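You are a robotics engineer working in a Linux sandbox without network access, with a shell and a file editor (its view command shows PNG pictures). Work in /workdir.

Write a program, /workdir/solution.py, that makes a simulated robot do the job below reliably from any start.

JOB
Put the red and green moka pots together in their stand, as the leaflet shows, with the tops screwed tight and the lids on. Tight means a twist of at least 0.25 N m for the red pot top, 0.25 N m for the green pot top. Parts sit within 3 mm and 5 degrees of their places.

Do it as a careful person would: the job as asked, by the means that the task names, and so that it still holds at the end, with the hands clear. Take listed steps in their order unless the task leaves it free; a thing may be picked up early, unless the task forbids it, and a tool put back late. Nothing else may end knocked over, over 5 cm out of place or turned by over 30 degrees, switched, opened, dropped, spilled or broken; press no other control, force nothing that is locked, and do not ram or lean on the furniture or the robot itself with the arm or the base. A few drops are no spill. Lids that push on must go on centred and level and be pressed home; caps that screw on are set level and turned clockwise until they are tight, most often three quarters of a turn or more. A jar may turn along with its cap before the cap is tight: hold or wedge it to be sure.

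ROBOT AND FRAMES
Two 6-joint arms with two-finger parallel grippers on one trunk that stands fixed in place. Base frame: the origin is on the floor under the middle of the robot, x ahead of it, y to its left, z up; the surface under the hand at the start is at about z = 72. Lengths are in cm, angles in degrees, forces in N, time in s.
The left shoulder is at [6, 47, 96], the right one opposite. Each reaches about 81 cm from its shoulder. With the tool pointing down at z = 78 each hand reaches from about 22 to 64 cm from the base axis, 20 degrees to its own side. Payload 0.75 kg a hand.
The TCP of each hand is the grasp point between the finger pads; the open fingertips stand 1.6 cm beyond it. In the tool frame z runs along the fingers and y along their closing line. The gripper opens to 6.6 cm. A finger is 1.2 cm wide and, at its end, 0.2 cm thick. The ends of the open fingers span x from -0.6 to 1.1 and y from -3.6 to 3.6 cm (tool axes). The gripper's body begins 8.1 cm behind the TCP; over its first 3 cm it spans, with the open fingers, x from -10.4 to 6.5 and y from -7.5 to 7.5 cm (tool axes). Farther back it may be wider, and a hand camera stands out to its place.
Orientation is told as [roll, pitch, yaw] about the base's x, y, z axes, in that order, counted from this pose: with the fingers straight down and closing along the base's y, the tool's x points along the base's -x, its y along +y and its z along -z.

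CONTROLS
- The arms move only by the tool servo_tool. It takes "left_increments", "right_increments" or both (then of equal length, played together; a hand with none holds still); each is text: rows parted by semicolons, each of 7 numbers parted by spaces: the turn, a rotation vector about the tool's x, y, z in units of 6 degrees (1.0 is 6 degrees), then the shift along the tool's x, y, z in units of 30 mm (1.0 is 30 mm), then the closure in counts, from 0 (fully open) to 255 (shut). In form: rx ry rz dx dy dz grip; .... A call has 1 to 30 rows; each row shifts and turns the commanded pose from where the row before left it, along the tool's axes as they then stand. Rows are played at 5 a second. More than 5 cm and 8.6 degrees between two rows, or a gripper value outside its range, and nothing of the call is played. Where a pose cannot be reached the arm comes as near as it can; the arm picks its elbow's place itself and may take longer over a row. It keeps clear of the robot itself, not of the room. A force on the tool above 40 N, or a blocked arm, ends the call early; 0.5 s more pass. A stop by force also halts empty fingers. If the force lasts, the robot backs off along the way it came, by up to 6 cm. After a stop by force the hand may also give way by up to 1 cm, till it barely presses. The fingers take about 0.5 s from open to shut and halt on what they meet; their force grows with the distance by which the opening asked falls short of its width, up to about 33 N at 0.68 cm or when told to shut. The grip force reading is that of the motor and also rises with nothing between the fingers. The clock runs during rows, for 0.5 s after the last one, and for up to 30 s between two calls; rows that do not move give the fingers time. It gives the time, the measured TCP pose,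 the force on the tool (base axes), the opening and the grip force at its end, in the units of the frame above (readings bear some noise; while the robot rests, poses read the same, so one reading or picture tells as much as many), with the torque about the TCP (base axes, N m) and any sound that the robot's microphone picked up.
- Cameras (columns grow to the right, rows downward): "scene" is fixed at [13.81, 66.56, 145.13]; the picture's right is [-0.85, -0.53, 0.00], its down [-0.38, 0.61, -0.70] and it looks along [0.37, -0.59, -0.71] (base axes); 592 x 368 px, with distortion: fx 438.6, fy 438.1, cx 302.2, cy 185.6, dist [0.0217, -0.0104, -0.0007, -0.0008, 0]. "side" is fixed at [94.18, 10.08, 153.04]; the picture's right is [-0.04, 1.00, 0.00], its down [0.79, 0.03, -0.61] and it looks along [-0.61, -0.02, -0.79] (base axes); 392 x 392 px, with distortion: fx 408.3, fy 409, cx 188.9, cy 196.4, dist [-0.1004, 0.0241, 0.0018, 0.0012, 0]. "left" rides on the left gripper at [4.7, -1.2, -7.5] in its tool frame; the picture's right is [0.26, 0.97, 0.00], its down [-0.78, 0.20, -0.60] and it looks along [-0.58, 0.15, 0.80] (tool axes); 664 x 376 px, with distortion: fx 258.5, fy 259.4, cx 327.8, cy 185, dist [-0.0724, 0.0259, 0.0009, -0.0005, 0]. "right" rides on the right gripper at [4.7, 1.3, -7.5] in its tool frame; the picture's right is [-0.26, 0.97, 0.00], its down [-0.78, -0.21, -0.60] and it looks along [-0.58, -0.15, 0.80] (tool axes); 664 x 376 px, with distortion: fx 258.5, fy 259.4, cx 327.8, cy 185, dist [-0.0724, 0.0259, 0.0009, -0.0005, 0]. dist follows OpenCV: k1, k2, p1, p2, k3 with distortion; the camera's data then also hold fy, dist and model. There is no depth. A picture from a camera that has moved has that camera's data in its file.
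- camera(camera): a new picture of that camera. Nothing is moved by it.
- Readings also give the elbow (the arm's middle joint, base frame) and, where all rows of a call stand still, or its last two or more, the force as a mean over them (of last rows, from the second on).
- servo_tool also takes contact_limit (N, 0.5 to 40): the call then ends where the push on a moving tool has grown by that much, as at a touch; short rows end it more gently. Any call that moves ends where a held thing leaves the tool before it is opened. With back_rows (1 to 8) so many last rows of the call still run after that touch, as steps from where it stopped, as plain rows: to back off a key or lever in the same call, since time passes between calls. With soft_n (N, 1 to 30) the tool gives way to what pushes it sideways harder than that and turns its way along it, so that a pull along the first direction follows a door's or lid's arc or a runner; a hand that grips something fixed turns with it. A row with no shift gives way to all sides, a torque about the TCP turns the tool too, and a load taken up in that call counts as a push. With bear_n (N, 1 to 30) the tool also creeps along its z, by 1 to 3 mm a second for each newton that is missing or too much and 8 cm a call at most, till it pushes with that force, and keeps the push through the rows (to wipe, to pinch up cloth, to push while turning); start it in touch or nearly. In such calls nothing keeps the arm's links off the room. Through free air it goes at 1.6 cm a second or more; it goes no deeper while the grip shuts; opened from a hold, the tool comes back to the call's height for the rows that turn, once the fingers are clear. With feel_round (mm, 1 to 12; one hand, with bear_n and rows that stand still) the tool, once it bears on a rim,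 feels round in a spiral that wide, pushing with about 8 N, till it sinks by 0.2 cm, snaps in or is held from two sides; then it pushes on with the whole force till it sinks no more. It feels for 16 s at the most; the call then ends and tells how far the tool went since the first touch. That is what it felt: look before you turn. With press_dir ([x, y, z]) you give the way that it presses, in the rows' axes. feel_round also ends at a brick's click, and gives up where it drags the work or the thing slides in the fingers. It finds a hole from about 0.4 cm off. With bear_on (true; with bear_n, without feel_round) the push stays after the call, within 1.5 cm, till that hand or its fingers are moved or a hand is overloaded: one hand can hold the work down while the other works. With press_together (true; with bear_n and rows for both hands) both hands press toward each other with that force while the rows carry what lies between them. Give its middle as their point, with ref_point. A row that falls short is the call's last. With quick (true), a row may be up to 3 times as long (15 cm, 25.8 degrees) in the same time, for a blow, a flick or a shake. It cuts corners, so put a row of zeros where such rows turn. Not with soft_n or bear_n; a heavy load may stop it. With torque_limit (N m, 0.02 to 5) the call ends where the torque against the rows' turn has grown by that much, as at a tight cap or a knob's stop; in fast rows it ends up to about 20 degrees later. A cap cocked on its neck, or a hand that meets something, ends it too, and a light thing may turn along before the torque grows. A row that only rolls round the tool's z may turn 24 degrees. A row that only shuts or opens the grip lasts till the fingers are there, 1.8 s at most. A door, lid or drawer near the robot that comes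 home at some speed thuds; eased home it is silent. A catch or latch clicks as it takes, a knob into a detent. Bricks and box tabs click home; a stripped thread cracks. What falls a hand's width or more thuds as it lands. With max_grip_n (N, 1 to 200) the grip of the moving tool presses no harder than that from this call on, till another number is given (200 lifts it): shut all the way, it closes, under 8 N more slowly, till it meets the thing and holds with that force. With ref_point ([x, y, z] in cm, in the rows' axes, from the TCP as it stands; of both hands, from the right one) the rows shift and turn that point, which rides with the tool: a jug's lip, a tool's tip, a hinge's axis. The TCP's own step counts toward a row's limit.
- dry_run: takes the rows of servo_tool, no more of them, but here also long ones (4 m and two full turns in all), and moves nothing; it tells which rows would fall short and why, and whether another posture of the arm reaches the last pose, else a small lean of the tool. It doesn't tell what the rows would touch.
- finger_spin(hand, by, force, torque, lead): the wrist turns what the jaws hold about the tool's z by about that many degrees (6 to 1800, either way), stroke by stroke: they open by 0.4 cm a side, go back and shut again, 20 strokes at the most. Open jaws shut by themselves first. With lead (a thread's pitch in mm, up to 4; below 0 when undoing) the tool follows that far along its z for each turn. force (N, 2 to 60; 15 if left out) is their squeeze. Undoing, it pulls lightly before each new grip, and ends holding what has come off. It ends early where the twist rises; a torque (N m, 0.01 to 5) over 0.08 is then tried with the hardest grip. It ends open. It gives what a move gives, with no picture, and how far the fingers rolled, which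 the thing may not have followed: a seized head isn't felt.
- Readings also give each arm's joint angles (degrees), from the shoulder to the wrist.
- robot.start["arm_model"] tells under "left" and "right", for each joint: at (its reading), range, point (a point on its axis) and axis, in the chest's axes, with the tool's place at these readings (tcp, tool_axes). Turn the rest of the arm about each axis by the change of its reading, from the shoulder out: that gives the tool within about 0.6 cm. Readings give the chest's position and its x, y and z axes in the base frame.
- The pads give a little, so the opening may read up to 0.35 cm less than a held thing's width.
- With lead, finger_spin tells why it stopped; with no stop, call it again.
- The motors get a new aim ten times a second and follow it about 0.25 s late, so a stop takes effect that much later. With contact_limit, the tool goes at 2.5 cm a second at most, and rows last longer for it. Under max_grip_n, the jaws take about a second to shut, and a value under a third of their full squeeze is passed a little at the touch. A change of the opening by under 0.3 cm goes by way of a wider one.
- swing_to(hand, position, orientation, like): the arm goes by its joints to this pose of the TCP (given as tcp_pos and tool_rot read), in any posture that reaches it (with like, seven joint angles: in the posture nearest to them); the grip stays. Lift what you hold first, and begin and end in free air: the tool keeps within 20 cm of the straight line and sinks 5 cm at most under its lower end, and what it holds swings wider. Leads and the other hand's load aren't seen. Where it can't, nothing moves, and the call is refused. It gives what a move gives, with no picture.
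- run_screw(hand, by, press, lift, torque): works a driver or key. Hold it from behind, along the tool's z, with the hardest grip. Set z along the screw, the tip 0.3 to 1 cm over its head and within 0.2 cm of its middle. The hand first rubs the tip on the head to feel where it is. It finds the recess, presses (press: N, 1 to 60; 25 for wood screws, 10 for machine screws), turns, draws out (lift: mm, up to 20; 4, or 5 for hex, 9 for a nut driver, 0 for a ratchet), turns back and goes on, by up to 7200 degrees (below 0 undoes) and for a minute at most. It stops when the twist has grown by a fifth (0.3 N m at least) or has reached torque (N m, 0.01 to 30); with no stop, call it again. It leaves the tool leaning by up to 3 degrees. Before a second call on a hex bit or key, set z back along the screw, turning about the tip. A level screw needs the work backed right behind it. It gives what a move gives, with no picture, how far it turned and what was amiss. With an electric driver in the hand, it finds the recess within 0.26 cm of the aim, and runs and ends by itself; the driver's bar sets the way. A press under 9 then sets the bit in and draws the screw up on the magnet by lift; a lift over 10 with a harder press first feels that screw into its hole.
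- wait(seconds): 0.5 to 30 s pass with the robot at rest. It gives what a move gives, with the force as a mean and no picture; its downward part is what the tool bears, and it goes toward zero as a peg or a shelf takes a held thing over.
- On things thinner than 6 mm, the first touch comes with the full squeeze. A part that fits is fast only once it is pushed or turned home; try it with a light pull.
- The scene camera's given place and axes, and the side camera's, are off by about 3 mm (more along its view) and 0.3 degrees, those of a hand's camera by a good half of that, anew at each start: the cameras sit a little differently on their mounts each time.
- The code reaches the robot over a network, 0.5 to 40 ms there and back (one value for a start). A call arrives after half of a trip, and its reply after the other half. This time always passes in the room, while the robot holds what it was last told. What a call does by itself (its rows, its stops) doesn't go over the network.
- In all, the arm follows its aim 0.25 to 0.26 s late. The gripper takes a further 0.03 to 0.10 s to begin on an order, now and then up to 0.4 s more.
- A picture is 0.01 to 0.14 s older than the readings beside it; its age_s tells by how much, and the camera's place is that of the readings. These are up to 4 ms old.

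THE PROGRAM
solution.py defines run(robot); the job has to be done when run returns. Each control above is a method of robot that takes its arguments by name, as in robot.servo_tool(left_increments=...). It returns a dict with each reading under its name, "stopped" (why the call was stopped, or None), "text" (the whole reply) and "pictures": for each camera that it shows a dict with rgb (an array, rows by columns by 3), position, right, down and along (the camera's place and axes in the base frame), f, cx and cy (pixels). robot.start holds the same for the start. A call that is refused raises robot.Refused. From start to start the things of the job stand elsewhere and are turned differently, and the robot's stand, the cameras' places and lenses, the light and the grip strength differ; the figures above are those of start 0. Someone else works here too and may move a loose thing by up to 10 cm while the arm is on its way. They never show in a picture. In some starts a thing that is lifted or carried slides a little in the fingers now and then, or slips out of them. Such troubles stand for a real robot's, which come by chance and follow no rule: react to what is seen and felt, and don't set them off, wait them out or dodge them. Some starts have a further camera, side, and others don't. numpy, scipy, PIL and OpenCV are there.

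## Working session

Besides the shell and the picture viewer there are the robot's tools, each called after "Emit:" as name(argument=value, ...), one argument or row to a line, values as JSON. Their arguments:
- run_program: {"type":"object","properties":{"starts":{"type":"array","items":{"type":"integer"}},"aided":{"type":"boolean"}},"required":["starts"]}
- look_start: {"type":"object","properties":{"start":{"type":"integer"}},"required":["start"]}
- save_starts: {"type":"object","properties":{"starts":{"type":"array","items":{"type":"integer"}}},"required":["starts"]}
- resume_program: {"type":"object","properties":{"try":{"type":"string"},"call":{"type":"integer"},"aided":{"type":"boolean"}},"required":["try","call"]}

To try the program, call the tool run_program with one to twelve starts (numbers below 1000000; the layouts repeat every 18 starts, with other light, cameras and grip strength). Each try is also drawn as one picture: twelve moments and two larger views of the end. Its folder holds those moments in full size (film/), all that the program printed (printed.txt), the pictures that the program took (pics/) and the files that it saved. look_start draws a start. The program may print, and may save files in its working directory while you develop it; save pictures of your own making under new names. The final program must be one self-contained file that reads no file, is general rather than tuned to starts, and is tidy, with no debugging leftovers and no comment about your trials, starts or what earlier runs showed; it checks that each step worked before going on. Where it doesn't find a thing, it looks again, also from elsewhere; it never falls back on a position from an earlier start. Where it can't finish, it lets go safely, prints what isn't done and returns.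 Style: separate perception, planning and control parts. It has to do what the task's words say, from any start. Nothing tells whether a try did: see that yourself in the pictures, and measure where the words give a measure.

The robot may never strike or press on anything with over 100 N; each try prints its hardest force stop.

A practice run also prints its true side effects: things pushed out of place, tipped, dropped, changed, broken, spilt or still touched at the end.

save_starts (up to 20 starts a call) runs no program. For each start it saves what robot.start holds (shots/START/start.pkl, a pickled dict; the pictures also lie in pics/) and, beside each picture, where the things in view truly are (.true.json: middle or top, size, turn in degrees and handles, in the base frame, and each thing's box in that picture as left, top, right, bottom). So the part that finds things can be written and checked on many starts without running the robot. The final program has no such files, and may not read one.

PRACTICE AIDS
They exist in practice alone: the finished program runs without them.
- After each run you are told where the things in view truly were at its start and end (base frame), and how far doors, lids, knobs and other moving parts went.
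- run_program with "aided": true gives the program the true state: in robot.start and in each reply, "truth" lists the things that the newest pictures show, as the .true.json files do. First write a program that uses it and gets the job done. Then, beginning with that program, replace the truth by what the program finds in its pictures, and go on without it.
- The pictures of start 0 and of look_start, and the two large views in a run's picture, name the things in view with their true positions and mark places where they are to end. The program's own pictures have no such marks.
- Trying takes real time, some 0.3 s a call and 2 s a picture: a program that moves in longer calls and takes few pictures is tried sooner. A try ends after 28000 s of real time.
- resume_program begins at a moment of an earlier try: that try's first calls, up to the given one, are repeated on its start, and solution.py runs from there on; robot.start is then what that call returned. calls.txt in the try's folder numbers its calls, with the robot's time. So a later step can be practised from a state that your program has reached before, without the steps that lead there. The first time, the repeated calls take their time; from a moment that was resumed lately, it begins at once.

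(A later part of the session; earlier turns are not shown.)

Emit:
run_program(
  starts=[210,211,212,213,214,215,216,217,218,220],
)

```text
start 210: the program ran to its end; ended at 1145 s after 1089 calls; force stops 0; side effects: none; picture: runs/047_start210/film.png
truly, at the start (base frame, cm): pot stand middle [43.9, 7.2, 74.4], turned -90.0 degrees; large boiler middle [32.4, 20.9, 76.3], turned -90.0 degrees; large filled funnel middle [57.2, 14.0, 75.9], turned 171.0 degrees; large gasket middle [40.8, -10.1, 73.6], turned -40.0 degrees; large filter plate middle [54.9, 21.2, 74.5], turned -90.0 degrees; red pot lid middle [36.0, 31.0, 74.7], turned 109.0 degrees; small boiler middle [29.3, -2.8, 75.9], turned 117.0 degrees; small filled funnel middle [56.6, 28.3, 75.5], turned 125.0 degrees; small gasket middle [32.4, 11.7, 73.6], turned -90.0 degrees; small filter plate middle [54.9, -6.8, 74.5], turned -90.0 degrees; green pot lid middle [31.8, -14.6, 74.7], turned 30.0 degrees; red pot top middle [46.4, 26.0, 76.9], turned 74.0 degrees; green pot top middle [51.3, -14.7, 76.4], turned 145.0 degrees; moka parts board middle [43.4, 7.2, 73.4], turned -90.0 degrees; walnut divider middle [37.7, -32.5, 73.0], turned -90.0 degrees; walnut divider middle [55.0, -32.5, 73.0], turned -90.0 degrees
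truly, at the end (base frame, cm): pot stand middle [40.0, 7.8, 74.4], turned -90.0 degrees; large boiler middle [40.1, 13.7, 77.8], turned -92.0 degrees; large filled funnel middle [40.1, 13.7, 78.3], turned 155.0 degrees; large gasket middle [40.1, 13.7, 81.0], turned 72.0 degrees; large filter plate middle [40.1, 13.8, 81.8], turned -113.0 degrees; red pot lid middle [40.1, 13.6, 87.9], turned 93.0 degrees; small boiler middle [40.0, 1.8, 77.4], turned 40.0 degrees; small filled funnel middle [40.0, 1.8, 77.9], turned -7.0 degrees; small gasket middle [40.0, 1.8, 80.2], turned 124.0 degrees; small filter plate middle [40.0, 1.9, 81.0], turned -171.0 degrees; green pot lid middle [40.0, 1.8, 86.1], turned 34.0 degrees; red pot top middle [40.0, 15.3, 83.3], turned -87.0 degrees; green pot top middle [39.9, 3.4, 82.0], turned -86.0 degrees; yellow bar cloth middle [35.4, 45.4, 74.1]; walnut divider middle [37.7, -32.5, 73.0], turned -90.0 degrees; red napkin middle [51.1, 44.2, 73.6]
Setback: the large top isn't where it was
Both pots are put together.

start 211: the program ran to its end; ended at 1151 s after 1124 calls; force stops 0; side effects: none; picture: runs/047_start211/film.png
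truly, at the start (base frame, cm): pot stand middle [40.8, 12.3, 74.4], turned -91.0 degrees; large boiler middle [29.4, 26.1, 76.3], turned -91.0 degrees; large filled funnel middle [54.1, 9.7, 75.9], turned -165.0 degrees; large gasket middle [29.2, 7.9, 73.6], turned -91.0 degrees; large filter plate middle [51.9, 26.2, 74.5], turned -91.0 degrees; red pot lid middle [29.5, 35.4, 74.7], turned -91.0 degrees; small boiler middle [29.1, -1.3, 75.9], turned -91.0 degrees; small filled funnel middle [49.7, -11.1, 75.5], turned 79.0 degrees; small gasket middle [29.3, 16.9, 73.6], turned -91.0 degrees; small filter plate middle [51.6, -1.8, 74.5], turned -91.0 degrees; green pot lid middle [29.1, -10.6, 74.7], turned -91.0 degrees; red pot top middle [38.7, 36.0, 76.9], turned 107.0 degrees; green pot top middle [41.0, -6.0, 76.4], turned 149.0 degrees; moka parts board middle [40.3, 12.3, 73.4], turned -91.0 degrees; walnut divider middle [32.7, -27.5, 73.0], turned -90.0 degrees; moka leaflet middle [69.9, 12.5, 85.3], turned -88.0 degrees
truly, at the end (base frame, cm): pot stand middle [40.8, 12.4, 74.4], turned -92.0 degrees; large boiler middle [41.0, 18.4, 77.8], turned -101.0 degrees; large filled funnel middle [41.0, 18.4, 78.3], turned 179.0 degrees; large gasket middle [41.0, 18.4, 81.0], turned -87.0 degrees; large filter plate middle [41.0, 18.5, 81.8], turned -125.0 degrees; red pot lid middle [40.9, 18.4, 87.9], turned -104.0 degrees; small boiler middle [40.5, 6.4, 77.4], turned -98.0 degrees; small filled funnel middle [40.5, 6.4, 77.9], turned 53.0 degrees; small gasket middle [40.5, 6.4, 80.2], turned -145.0 degrees; small filter plate middle [40.4, 6.4, 81.0], turned -114.0 degrees; green pot lid middle [40.6, 6.3, 86.1], turned -67.0 degrees; red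 pot top middle [41.0, 20.0, 83.3], turned -91.0 degrees; green pot top middle [40.5, 8.0, 82.0], turned -89.0 degrees; yellow bar cloth middle [30.3, 50.5, 74.1]; red napkin middle [46.1, 49.3, 73.6]; walnut divider middle [32.7, -27.5, 73.0], turned -90.0 degrees
Setback: the large gasket isn't where it was
Setback: the small gasket doesn't sit right
Both pots are put together.

start 212: the program ran to its end; ended at 1110 s after 1092 calls; force stops 0; side effects: none; picture: runs/047_start212/film.png
truly, at the start (base frame, cm): pot stand middle [47.6, 11.9, 74.4], turned 86.0 degrees; large boiler middle [34.0, 30.7, 76.3], turned -90.0 degrees; large filled funnel middle [57.7, 38.7, 75.9], turned -178.0 degrees; large gasket middle [34.0, 12.5, 73.6], turned -90.0 degrees; large filter plate middle [56.5, 31.0, 74.5], turned -90.0 degrees; red pot lid middle [34.8, 40.7, 74.7], turned 116.0 degrees; small boiler middle [36.1, 2.2, 75.9], turned -13.0 degrees; small filled funnel middle [43.2, 26.7, 75.5], turned 115.0 degrees; small gasket middle [31.7, 23.2, 73.6], turned -118.0 degrees; small filter plate middle [56.5, 3.0, 74.5], turned -90.0 degrees; green pot lid middle [34.0, -6.0, 74.7], turned -90.0 degrees; red pot top middle [47.4, 40.0, 76.9], turned 54.0 degrees; green pot top middle [51.9, -5.4, 76.4], turned -18.0 degrees; walnut divider middle [37.7, -22.5, 73.0], turned -90.0 degrees; moka parts board middle [45.0, 17.0, 73.4], turned -90.0 degrees; walnut divider middle [55.0, -22.5, 73.0], turned -90.0 degrees
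truly, at the end (base frame, cm): pot stand middle [46.1, 12.9, 74.4], turned 86.0 degrees; large boiler middle [45.6, 6.9, 77.8], turned -135.0 degrees; large filled funnel middle [45.6, 7.0, 78.3], turned 108.0 degrees; large gasket middle [45.6, 7.0, 81.0], turned -124.0 degrees; large filter plate middle [45.7, 7.0, 81.8], turned -160.0 degrees; red pot lid middle [45.6, 6.9, 87.9], turned 104.0 degrees; small boiler middle [46.6, 18.9, 77.4], turned 174.0 degrees; small filled funnel middle [46.6, 18.9, 77.9], turned -89.0 degrees; small gasket middle [46.6, 18.9, 80.2], turned 43.0 degrees; small filter plate middle [46.6, 19.0, 81.0], turned 81.0 degrees; green pot lid middle [46.6, 18.9, 86.1], turned -67.0 degrees; red pot top middle [45.4, 5.4, 83.3], turned 83.0 degrees; green pot top middle [46.6, 17.3, 82.0], turned 89.0 degrees; yellow bar cloth middle [35.3, 55.5, 74.1]; red napkin middle [51.1, 54.3, 73.6]; walnut divider middle [37.7, -22.5, 73.0], turned -90.0 degrees
Setback: the small gasket didn't go in
Both pots are put together.

start 213: the program ran to its end; ended at 1152 s after 1123 calls; force stops 0; side effects: none; picture: runs/047_start213/film.png
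truly, at the start (base frame, cm): pot stand middle [40.5, 17.0, 74.4], turned -90.0 degrees; large boiler middle [29.0, 30.7, 76.3], turned -90.0 degrees; large filled funnel middle [49.1, 20.6, 75.9], turned 68.0 degrees; large gasket middle [28.0, 14.0, 73.6], turned 29.0 degrees; large filter plate middle [51.5, 31.0, 74.5], turned -90.0 degrees; red pot lid middle [26.1, 42.7, 74.7], turned -2.0 degrees; small boiler middle [29.0, 3.3, 75.9], turned -90.0 degrees; small filled funnel middle [35.5, 2.7, 75.5], turned -87.0 degrees; small gasket middle [29.0, 21.5, 73.6], turned -90.0 degrees; small filter plate middle [51.5, 3.0, 74.5], turned -90.0 degrees; green pot lid middle [27.9, -5.7, 74.7], turned -104.0 degrees; red pot top middle [42.9, 36.3, 76.9], turned 86.0 degrees; green pot top middle [46.6, -5.6, 76.4], turned 24.0 degrees; walnut divider middle [32.7, -22.5, 73.0], turned -90.0 degrees; walnut divider middle [50.0, -22.5, 73.0], turned -90.0 degrees; moka parts board middle [40.0, 17.0, 73.4], turned -90.0 degrees
truly, at the end (base frame, cm): pot stand middle [40.7, 17.3, 74.4], turned -90.0 degrees; large boiler middle [40.8, 23.3, 77.8], turned -107.0 degrees; large filled funnel middle [40.7, 23.3, 78.3], turned 50.0 degrees; large gasket middle [40.8, 23.2, 81.0], turned 32.0 degrees; large filter plate middle [40.7, 23.2, 81.8], turned -124.0 degrees; red pot lid middle [40.9, 23.3, 87.9], turned -24.0 degrees; small boiler middle [40.9, 11.3, 77.4], turned -88.0 degrees; small filled funnel middle [40.9, 11.3, 77.9], turned -81.0 degrees; small gasket middle [40.9, 11.3, 80.2], turned -107.0 degrees; small filter plate middle [40.9, 11.2, 81.0], turned -100.0 degrees; green pot lid middle [40.9, 11.3, 86.1], turned -80.0 degrees; red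 pot top middle [40.8, 24.9, 83.3], turned -88.0 degrees; green pot top middle [40.9, 12.9, 82.0], turned -89.0 degrees; yellow bar cloth middle [30.4, 55.4, 74.1]; red napkin middle [46.1, 54.2, 73.6]; walnut divider middle [32.7, -22.5, 73.0], turned -90.0 degrees
Setback: the large boiler slipped in the fingers
Setback: the small boiler slipped in the fingers
Both pots are put together.

start 214: the program ran to its end; ended at 1025 s after 1028 calls; force stops 0; side effects: none; picture: runs/047_start214/film.png
truly, at the start (base frame, cm): pot stand middle [40.2, 23.0, 74.4], turned -90.0 degrees; large boiler middle [28.6, 36.6, 76.3], turned -90.0 degrees; large filled funnel middle [53.8, 20.1, 75.9], turned 148.0 degrees; large gasket middle [29.8, 19.0, 73.6], turned -122.0 degrees; large filter plate middle [51.1, 37.0, 74.5], turned -90.0 degrees; red pot lid middle [28.4, 48.2, 74.7], turned 149.0 degrees; small boiler middle [30.2, 10.3, 75.9], turned -32.0 degrees; small filled funnel middle [54.1, 27.1, 75.5], turned -178.0 degrees; small gasket middle [28.6, 27.4, 73.6], turned -90.0 degrees; small filter plate middle [51.3, 9.0, 74.5], turned -90.0 degrees; green pot lid middle [29.8, -1.1, 74.7], turned -18.0 degrees; red pot top middle [41.5, 45.5, 76.9], turned 125.0 degrees; green pot top middle [42.7, 5.1, 76.4], turned 106.0 degrees; walnut divider middle [32.7, -17.5, 73.0], turned -90.0 degrees; red napkin middle [46.1, 59.3, 73.6]; yellow bar cloth middle [30.3, 60.5, 74.1]
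truly, at the end (base frame, cm): pot stand middle [38.8, 23.2, 74.4], turned -84.0 degrees; large boiler middle [38.0, 29.0, 77.8], turned -112.0 degrees; large filled funnel middle [38.0, 29.1, 78.3], turned 130.0 degrees; large gasket middle [38.1, 29.1, 81.0], turned -136.0 degrees; large filter plate middle [38.1, 29.0, 81.8], turned -131.0 degrees; red pot lid middle [38.0, 29.0, 87.9], turned 117.0 degrees; small boiler middle [39.5, 17.2, 77.4], turned -17.0 degrees; small filled funnel middle [39.5, 17.2, 77.9], turned 159.0 degrees; small gasket middle [39.5, 17.2, 80.2], turned -100.0 degrees; small filter plate middle [39.5, 17.2, 81.0], turned -98.0 degrees; green pot lid middle [39.6, 17.1, 86.1], turned 10.0 degrees; red pot top middle [37.8, 30.6, 83.3], turned -83.0 degrees; green pot top middle [39.3, 18.7, 82.0], turned -82.0 degrees; yellow bar cloth middle [30.3, 60.5, 74.1]; red napkin middle [46.1, 59.3, 73.6]; moka parts board middle [39.7, 23.0, 73.4], turned -90.0 degrees
Both pots are put together.

start 215: the program ran to its end; ended at 1108 s after 1040 calls; force stops 0; side effects: none; picture: runs/047_start215/film.png
truly, at the start (base frame, cm): pot stand middle [44.9, 6.9, 74.4], turned -91.0 degrees; large boiler middle [33.5, 20.8, 76.3], turned -91.0 degrees; large filled funnel middle [53.4, -13.9, 75.9], turned 26.0 degrees; large gasket middle [32.3, -0.5, 73.6], turned 74.0 degrees; large filter plate middle [56.0, 20.8, 74.5], turned -91.0 degrees; red pot lid middle [33.7, 30.1, 74.7], turned -91.0 degrees; small boiler middle [30.3, -8.8, 75.9], turned -180.0 degrees; small filled funnel middle [55.6, 27.1, 75.5], turned 107.0 degrees; small gasket middle [32.9, 9.7, 73.6], turned -174.0 degrees; small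 filter plate middle [55.7, -7.2, 74.5], turned -91.0 degrees; green pot lid middle [30.4, -16.5, 74.7], turned -2.0 degrees; red pot top middle [44.6, 29.0, 76.9], turned 104.0 degrees; green pot top middle [43.9, -10.3, 76.4], turned 51.0 degrees; moka parts board middle [44.4, 6.9, 73.4], turned -91.0 degrees; walnut divider middle [37.7, -32.5, 73.0], turned -90.0 degrees; walnut divider middle [55.0, -32.5, 73.0], turned -90.0 degrees
truly, at the end (base frame, cm): pot stand middle [41.7, 9.0, 74.4], turned -91.0 degrees; large boiler middle [41.8, 15.0, 77.8], turned -98.0 degrees; large filled funnel middle [41.8, 14.9, 78.3], turned 11.0 degrees; large gasket middle [41.8, 14.9, 81.0], turned 37.0 degrees; large filter plate middle [41.7, 14.9, 81.8], turned -121.0 degrees; red pot lid middle [41.9, 14.9, 87.9], turned -99.0 degrees; small boiler middle [41.5, 3.1, 77.4], turned -103.0 degrees; small filled funnel middle [41.5, 3.1, 77.9], turned 137.0 degrees; small gasket middle [41.5, 3.1, 80.2], turned -167.0 degrees; small filter plate middle [41.5, 3.1, 81.0], turned -22.0 degrees; green pot lid middle [41.5, 3.1, 86.1], turned 32.0 degrees; red pot top middle [41.8, 16.5, 83.3], turned -87.0 degrees; green pot top middle [41.5, 4.7, 82.0], turned -87.0 degrees; yellow bar cloth middle [35.4, 45.4, 74.1]; walnut divider middle [37.7, -32.5, 73.0], turned -90.0 degrees; red napkin middle [51.1, 44.2, 73.6]
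Setback: the small top isn't where it was
Both pots are put together.

start 216: the program ran to its end; ended at 1139 s after 1105 calls; force stops 0; side effects: none; picture: runs/047_start216/film.png
truly, at the start (base frame, cm): pot stand middle [44.9, 9.1, 74.4], turned -90.0 degrees; large boiler middle [33.3, 22.7, 76.3], turned -90.0 degrees; large filled funnel middle [57.7, 32.9, 75.9], turned -165.0 degrees; large gasket middle [33.4, 4.5, 73.6], turned -90.0 degrees; large filter plate middle [55.8, 23.1, 74.5], turned -90.0 degrees; red pot lid middle [31.0, 32.5, 74.7], turned -89.0 degrees; small boiler middle [36.0, -4.4, 75.9], turned -176.0 degrees; small filled funnel middle [55.4, -13.8, 75.5], turned 5.0 degrees; small gasket middle [33.3, 13.5, 73.6], turned -90.0 degrees; small filter plate middle [55.9, -4.9, 74.5], turned -90.0 degrees; green pot lid middle [35.3, -14.2, 74.7], turned 121.0 degrees; red pot top middle [45.8, 30.1, 76.9], turned -180.0 degrees; green pot top middle [46.1, -11.9, 76.4], turned -180.0 degrees; moka parts board middle [44.4, 9.1, 73.4], turned -90.0 degrees; walnut divider middle [37.7, -32.5, 73.0], turned -90.0 degrees; yellow bar cloth middle [35.3, 45.5, 74.1]
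truly, at the end (base frame, cm): pot stand middle [42.0, 9.9, 74.4], turned -90.0 degrees; large boiler middle [41.9, 15.9, 77.8], turned -112.0 degrees; large filled funnel middle [41.9, 15.9, 78.3], turned 150.0 degrees; large gasket middle [41.9, 15.9, 81.0], turned -147.0 degrees; large filter plate middle [42.0, 15.9, 81.8], turned -128.0 degrees; red pot lid middle [41.9, 15.9, 87.9], turned -95.0 degrees; small boiler middle [41.9, 4.0, 77.4], turned 122.0 degrees; small filled funnel middle [41.8, 4.0, 77.9], turned -62.0 degrees; small gasket middle [41.9, 4.0, 80.2], turned 127.0 degrees; small filter plate middle [41.9, 4.0, 81.0], turned -178.0 degrees; green pot lid middle [41.9, 4.0, 86.1], turned 156.0 degrees; red pot top middle [41.8, 17.5, 83.3], turned -88.0 degrees; green pot top middle [41.7, 5.6, 82.0], turned -84.0 degrees; yellow bar cloth middle [35.3, 45.5, 74.1]; walnut divider middle [37.7, -32.5, 73.0], turned -90.0 degrees; red napkin middle [51.1, 44.3, 73.6]
Setback: the small gasket didn't go in
Setback: the large lid slipped in the fingers
Both pots are put together.

start 217: the program ran to its end; ended at 1184 s after 1181 calls; force stops 0; side effects: none; picture: runs/047_start217/film.png
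truly, at the start (base frame, cm): pot stand middle [43.9, 7.4, 74.4], turned -89.0 degrees; large boiler middle [32.2, 20.9, 76.3], turned -89.0 degrees; large filled funnel middle [54.5, -15.8, 75.9], turned 42.0 degrees; large gasket middle [29.8, -1.4, 73.6], turned -141.0 degrees; large filter plate middle [54.7, 21.6, 74.5], turned -89.0 degrees; red pot lid middle [32.1, 30.2, 74.7], turned -89.0 degrees; small boiler middle [31.1, 13.6, 75.9], turned 177.0 degrees; small filled funnel middle [54.8, 12.6, 75.5], turned -89.0 degrees; small gasket middle [54.2, 6.1, 73.6], turned 34.0 degrees; small filter plate middle [55.1, -6.4, 74.5], turned -89.0 degrees; green pot lid middle [32.8, -15.8, 74.7], turned -89.0 degrees; red pot top middle [51.7, 32.7, 76.9], turned -6.0 degrees; green pot top middle [42.5, -9.5, 76.4], turned -22.0 degrees; moka parts board middle [43.4, 7.4, 73.4], turned -89.0 degrees; yellow bar cloth middle [35.3, 45.5, 74.1]; red napkin middle [51.1, 44.3, 73.6]
truly, at the end (base frame, cm): pot stand middle [40.2, 8.0, 74.4], turned -88.0 degrees; large boiler middle [40.0, 14.1, 77.8], turned 101.0 degrees; large filled funnel middle [40.1, 14.2, 78.3], turned -110.0 degrees; large gasket middle [40.1, 14.1, 81.0], turned 12.0 degrees; large filter plate middle [40.1, 14.1, 81.8], turned 56.0 degrees; red pot lid middle [40.0, 14.1, 87.9], turned -101.0 degrees; small boiler middle [40.4, 2.1, 77.4], turned -111.0 degrees; small filled funnel middle [40.3, 2.0, 77.9], turned -25.0 degrees; small gasket middle [40.4, 2.0, 80.2], turned 109.0 degrees; small filter plate middle [40.3, 2.0, 81.0], turned 5.0 degrees; green pot lid middle [40.4, 2.1, 86.1], turned -86.0 degrees; red pot top middle [39.9, 15.7, 83.3], turned -86.0 degrees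; green pot top middle [40.2, 3.7, 82.0], turned -85.0 degrees; yellow bar cloth middle [35.3, 45.5, 74.1]; walnut divider middle [37.7, -32.5, 73.0], turned -90.0 degrees; red napkin middle [51.1, 44.3, 73.6]
Setback: the small gasket doesn't sit right
Setback: the small lid didn't go in
Both pots are put together.

start 218: the program ran to its end; ended at 1397 s after 1362 calls; force stops 0; side effects: none; picture: runs/047_start218/film.png
truly, at the start (base frame, cm): pot stand middle [43.0, -2.2, 74.4], turned 87.0 degrees; large boiler middle [32.6, 12.9, 76.3], turned -91.0 degrees; large filled funnel middle [57.3, -7.9, 75.9], turned 125.0 degrees; large gasket middle [36.6, 21.9, 73.6], turned -100.0 degrees; large filter plate middle [55.1, 13.0, 74.5], turned -91.0 degrees; red pot lid middle [41.7, 14.0, 74.7], turned -177.0 degrees; small boiler middle [31.1, -10.5, 75.9], turned -55.0 degrees; small filled funnel middle [51.7, 0.6, 75.5], turned -69.0 degrees; small gasket middle [30.4, 3.5, 73.6], turned 92.0 degrees; small filter plate middle [54.9, -15.0, 74.5], turned -91.0 degrees; green pot lid middle [30.4, -22.0, 74.7], turned -173.0 degrees; red pot top middle [56.2, 20.6, 76.9], turned 172.0 degrees; green pot top middle [50.5, -24.0, 76.4], turned -17.0 degrees; moka parts board middle [43.5, -0.9, 73.4], turned -91.0 degrees; yellow bar cloth middle [35.4, 35.4, 74.1]; walnut divider middle [37.7, -42.5, 73.0], turned -90.0 degrees
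truly, at the end (base frame, cm): pot stand middle [40.3, -2.0, 74.4], turned 81.0 degrees; large boiler middle [39.4, -8.0, 77.8], turned 79.0 degrees; large filled funnel middle [39.5, -8.0, 78.3], turned -49.0 degrees; large gasket middle [39.5, -8.0, 81.0], turned 84.0 degrees; large filter plate middle [39.5, -8.0, 81.8], turned 19.0 degrees; red pot lid middle [39.5, -8.1, 87.9], turned -163.0 degrees; small boiler middle [41.3, 3.9, 77.4], turned -158.0 degrees; small filled funnel middle [41.3, 3.9, 77.9], turned 174.0 degrees; small gasket middle [41.3, 3.9, 80.2], turned -46.0 degrees; small filter plate middle [41.3, 3.9, 81.0], turned 174.0 degrees; green pot lid middle [41.3, 3.9, 86.1], turned -113.0 degrees; red pot top middle [39.2, -9.6, 83.3], turned 82.0 degrees; green pot top middle [41.1, 2.3, 82.0], turned 83.0 degrees; walnut divider middle [37.7, -42.5, 73.0], turned -90.0 degrees; yellow bar cloth middle [35.4, 35.4, 74.1]; red napkin middle [51.1, 34.2, 73.6]
Setback: the large gasket doesn't sit right
Setback: the small gasket didn't go in
Setback: the small gasket didn't go in
Setback: the fingers met something on their way to the large top
Both pots are put together.

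start 220: the program ran to its end; ended at 1032 s after 1030 calls; force stops 0; side effects: none; picture: runs/047_start220/film.png
truly, at the start (base frame, cm): pot stand middle [40.5, 12.0, 74.4], turned -90.0 degrees; large boiler middle [26.4, 24.0, 76.3], turned 20.0 degrees; large filled funnel middle [51.5, 7.0, 75.9], turned -90.0 degrees; large gasket middle [29.8, 8.5, 73.6], turned -139.0 degrees; large filter plate middle [51.5, 26.0, 74.5], turned -90.0 degrees; red pot lid middle [26.9, 34.2, 74.7], turned 154.0 degrees; small boiler middle [54.6, -8.4, 75.9], turned 177.0 degrees; small filled funnel middle [51.5, 17.0, 75.5], turned -90.0 degrees; small gasket middle [29.0, 16.5, 73.6], turned -90.0 degrees; small filter plate middle [51.5, -2.0, 74.5], turned -90.0 degrees; green pot lid middle [26.0, -9.7, 74.7], turned 115.0 degrees; red pot top middle [40.4, 30.0, 76.9], turned -13.0 degrees; green pot top middle [37.8, -5.5, 76.4], turned -9.0 degrees; moka parts board middle [40.0, 12.0, 73.4], turned -90.0 degrees; walnut divider middle [32.7, -27.5, 73.0], turned -90.0 degrees; walnut divider middle [50.0, -27.5, 73.0], turned -90.0 degrees
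truly, at the end (base frame, cm): pot stand middle [40.2, 12.1, 74.4], turned -90.0 degrees; large boiler middle [40.2, 18.0, 77.8], turned -173.0 degrees; large filled funnel middle [40.2, 18.1, 78.3], turned 64.0 degrees; large gasket middle [40.2, 18.1, 81.0], turned 19.0 degrees; large filter plate middle [40.2, 18.1, 81.8], turned 45.0 degrees; red pot lid middle [40.2, 18.0, 87.9], turned 145.0 degrees; small boiler middle [40.1, 6.1, 77.4], turned -17.0 degrees; small filled funnel middle [40.2, 6.1, 77.9], turned 40.0 degrees; small gasket middle [40.2, 6.1, 80.2], turned 44.0 degrees; small filter plate middle [40.1, 6.1, 81.0], turned 63.0 degrees; green pot lid middle [40.2, 6.1, 86.1], turned 136.0 degrees; red pot top middle [40.2, 19.6, 83.3], turned -90.0 degrees; green pot top middle [40.0, 7.7, 82.0], turned -87.0 degrees; yellow bar cloth middle [30.4, 50.4, 74.1]; red napkin middle [46.1, 49.2, 73.6]; walnut divider middle [32.7, -27.5, 73.0], turned -90.0 degrees
Both pots are put together.
```

View /workdir/runs/047_start216/film.png

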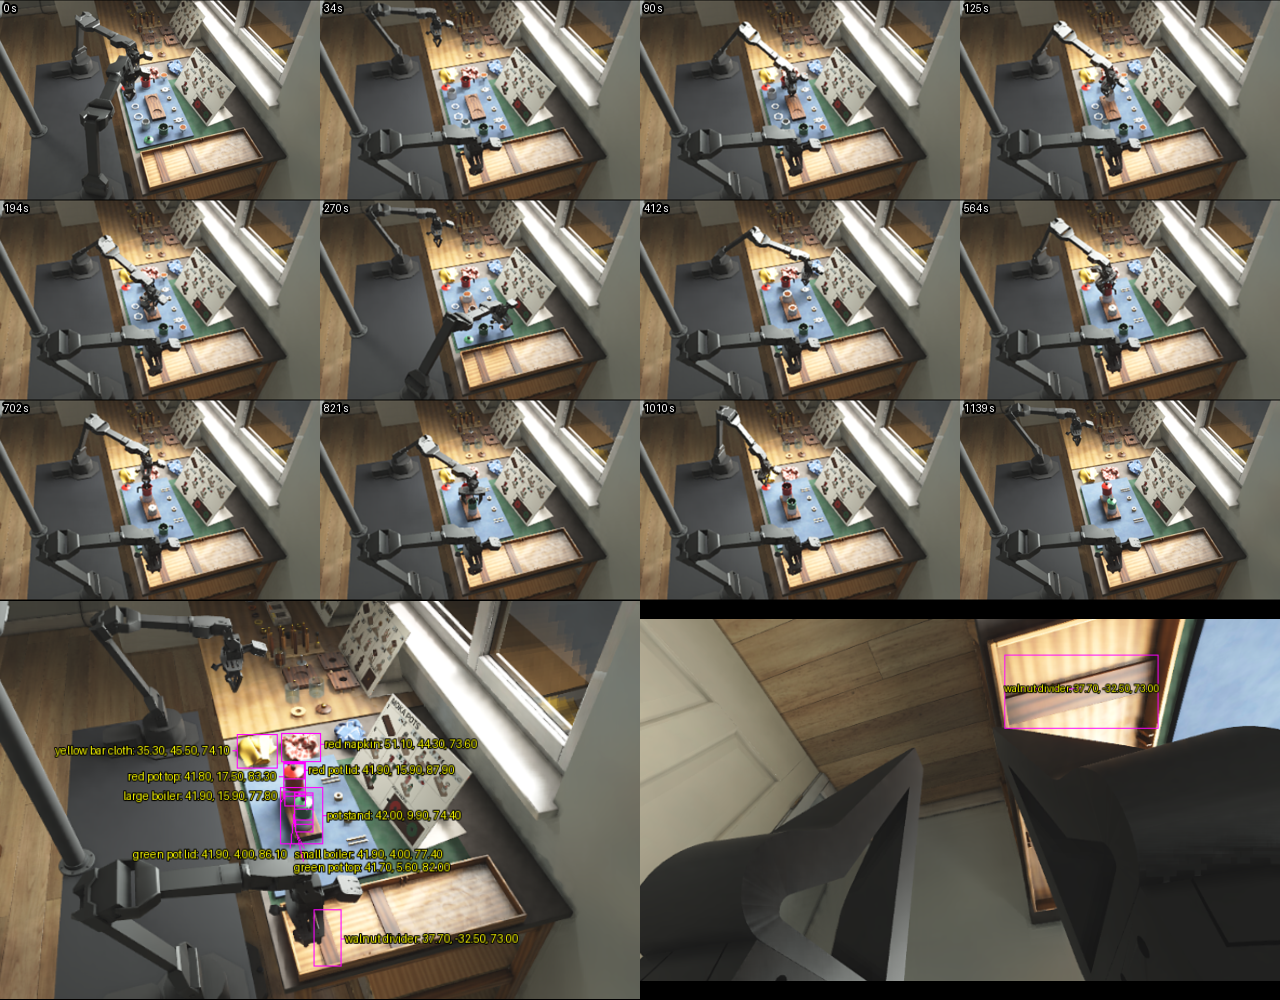

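```bash
cd /workdir && cmp solution.py final_1903.py && cmp solution.py runs/047_start220/solution.py && echo same
```

```text
same
```

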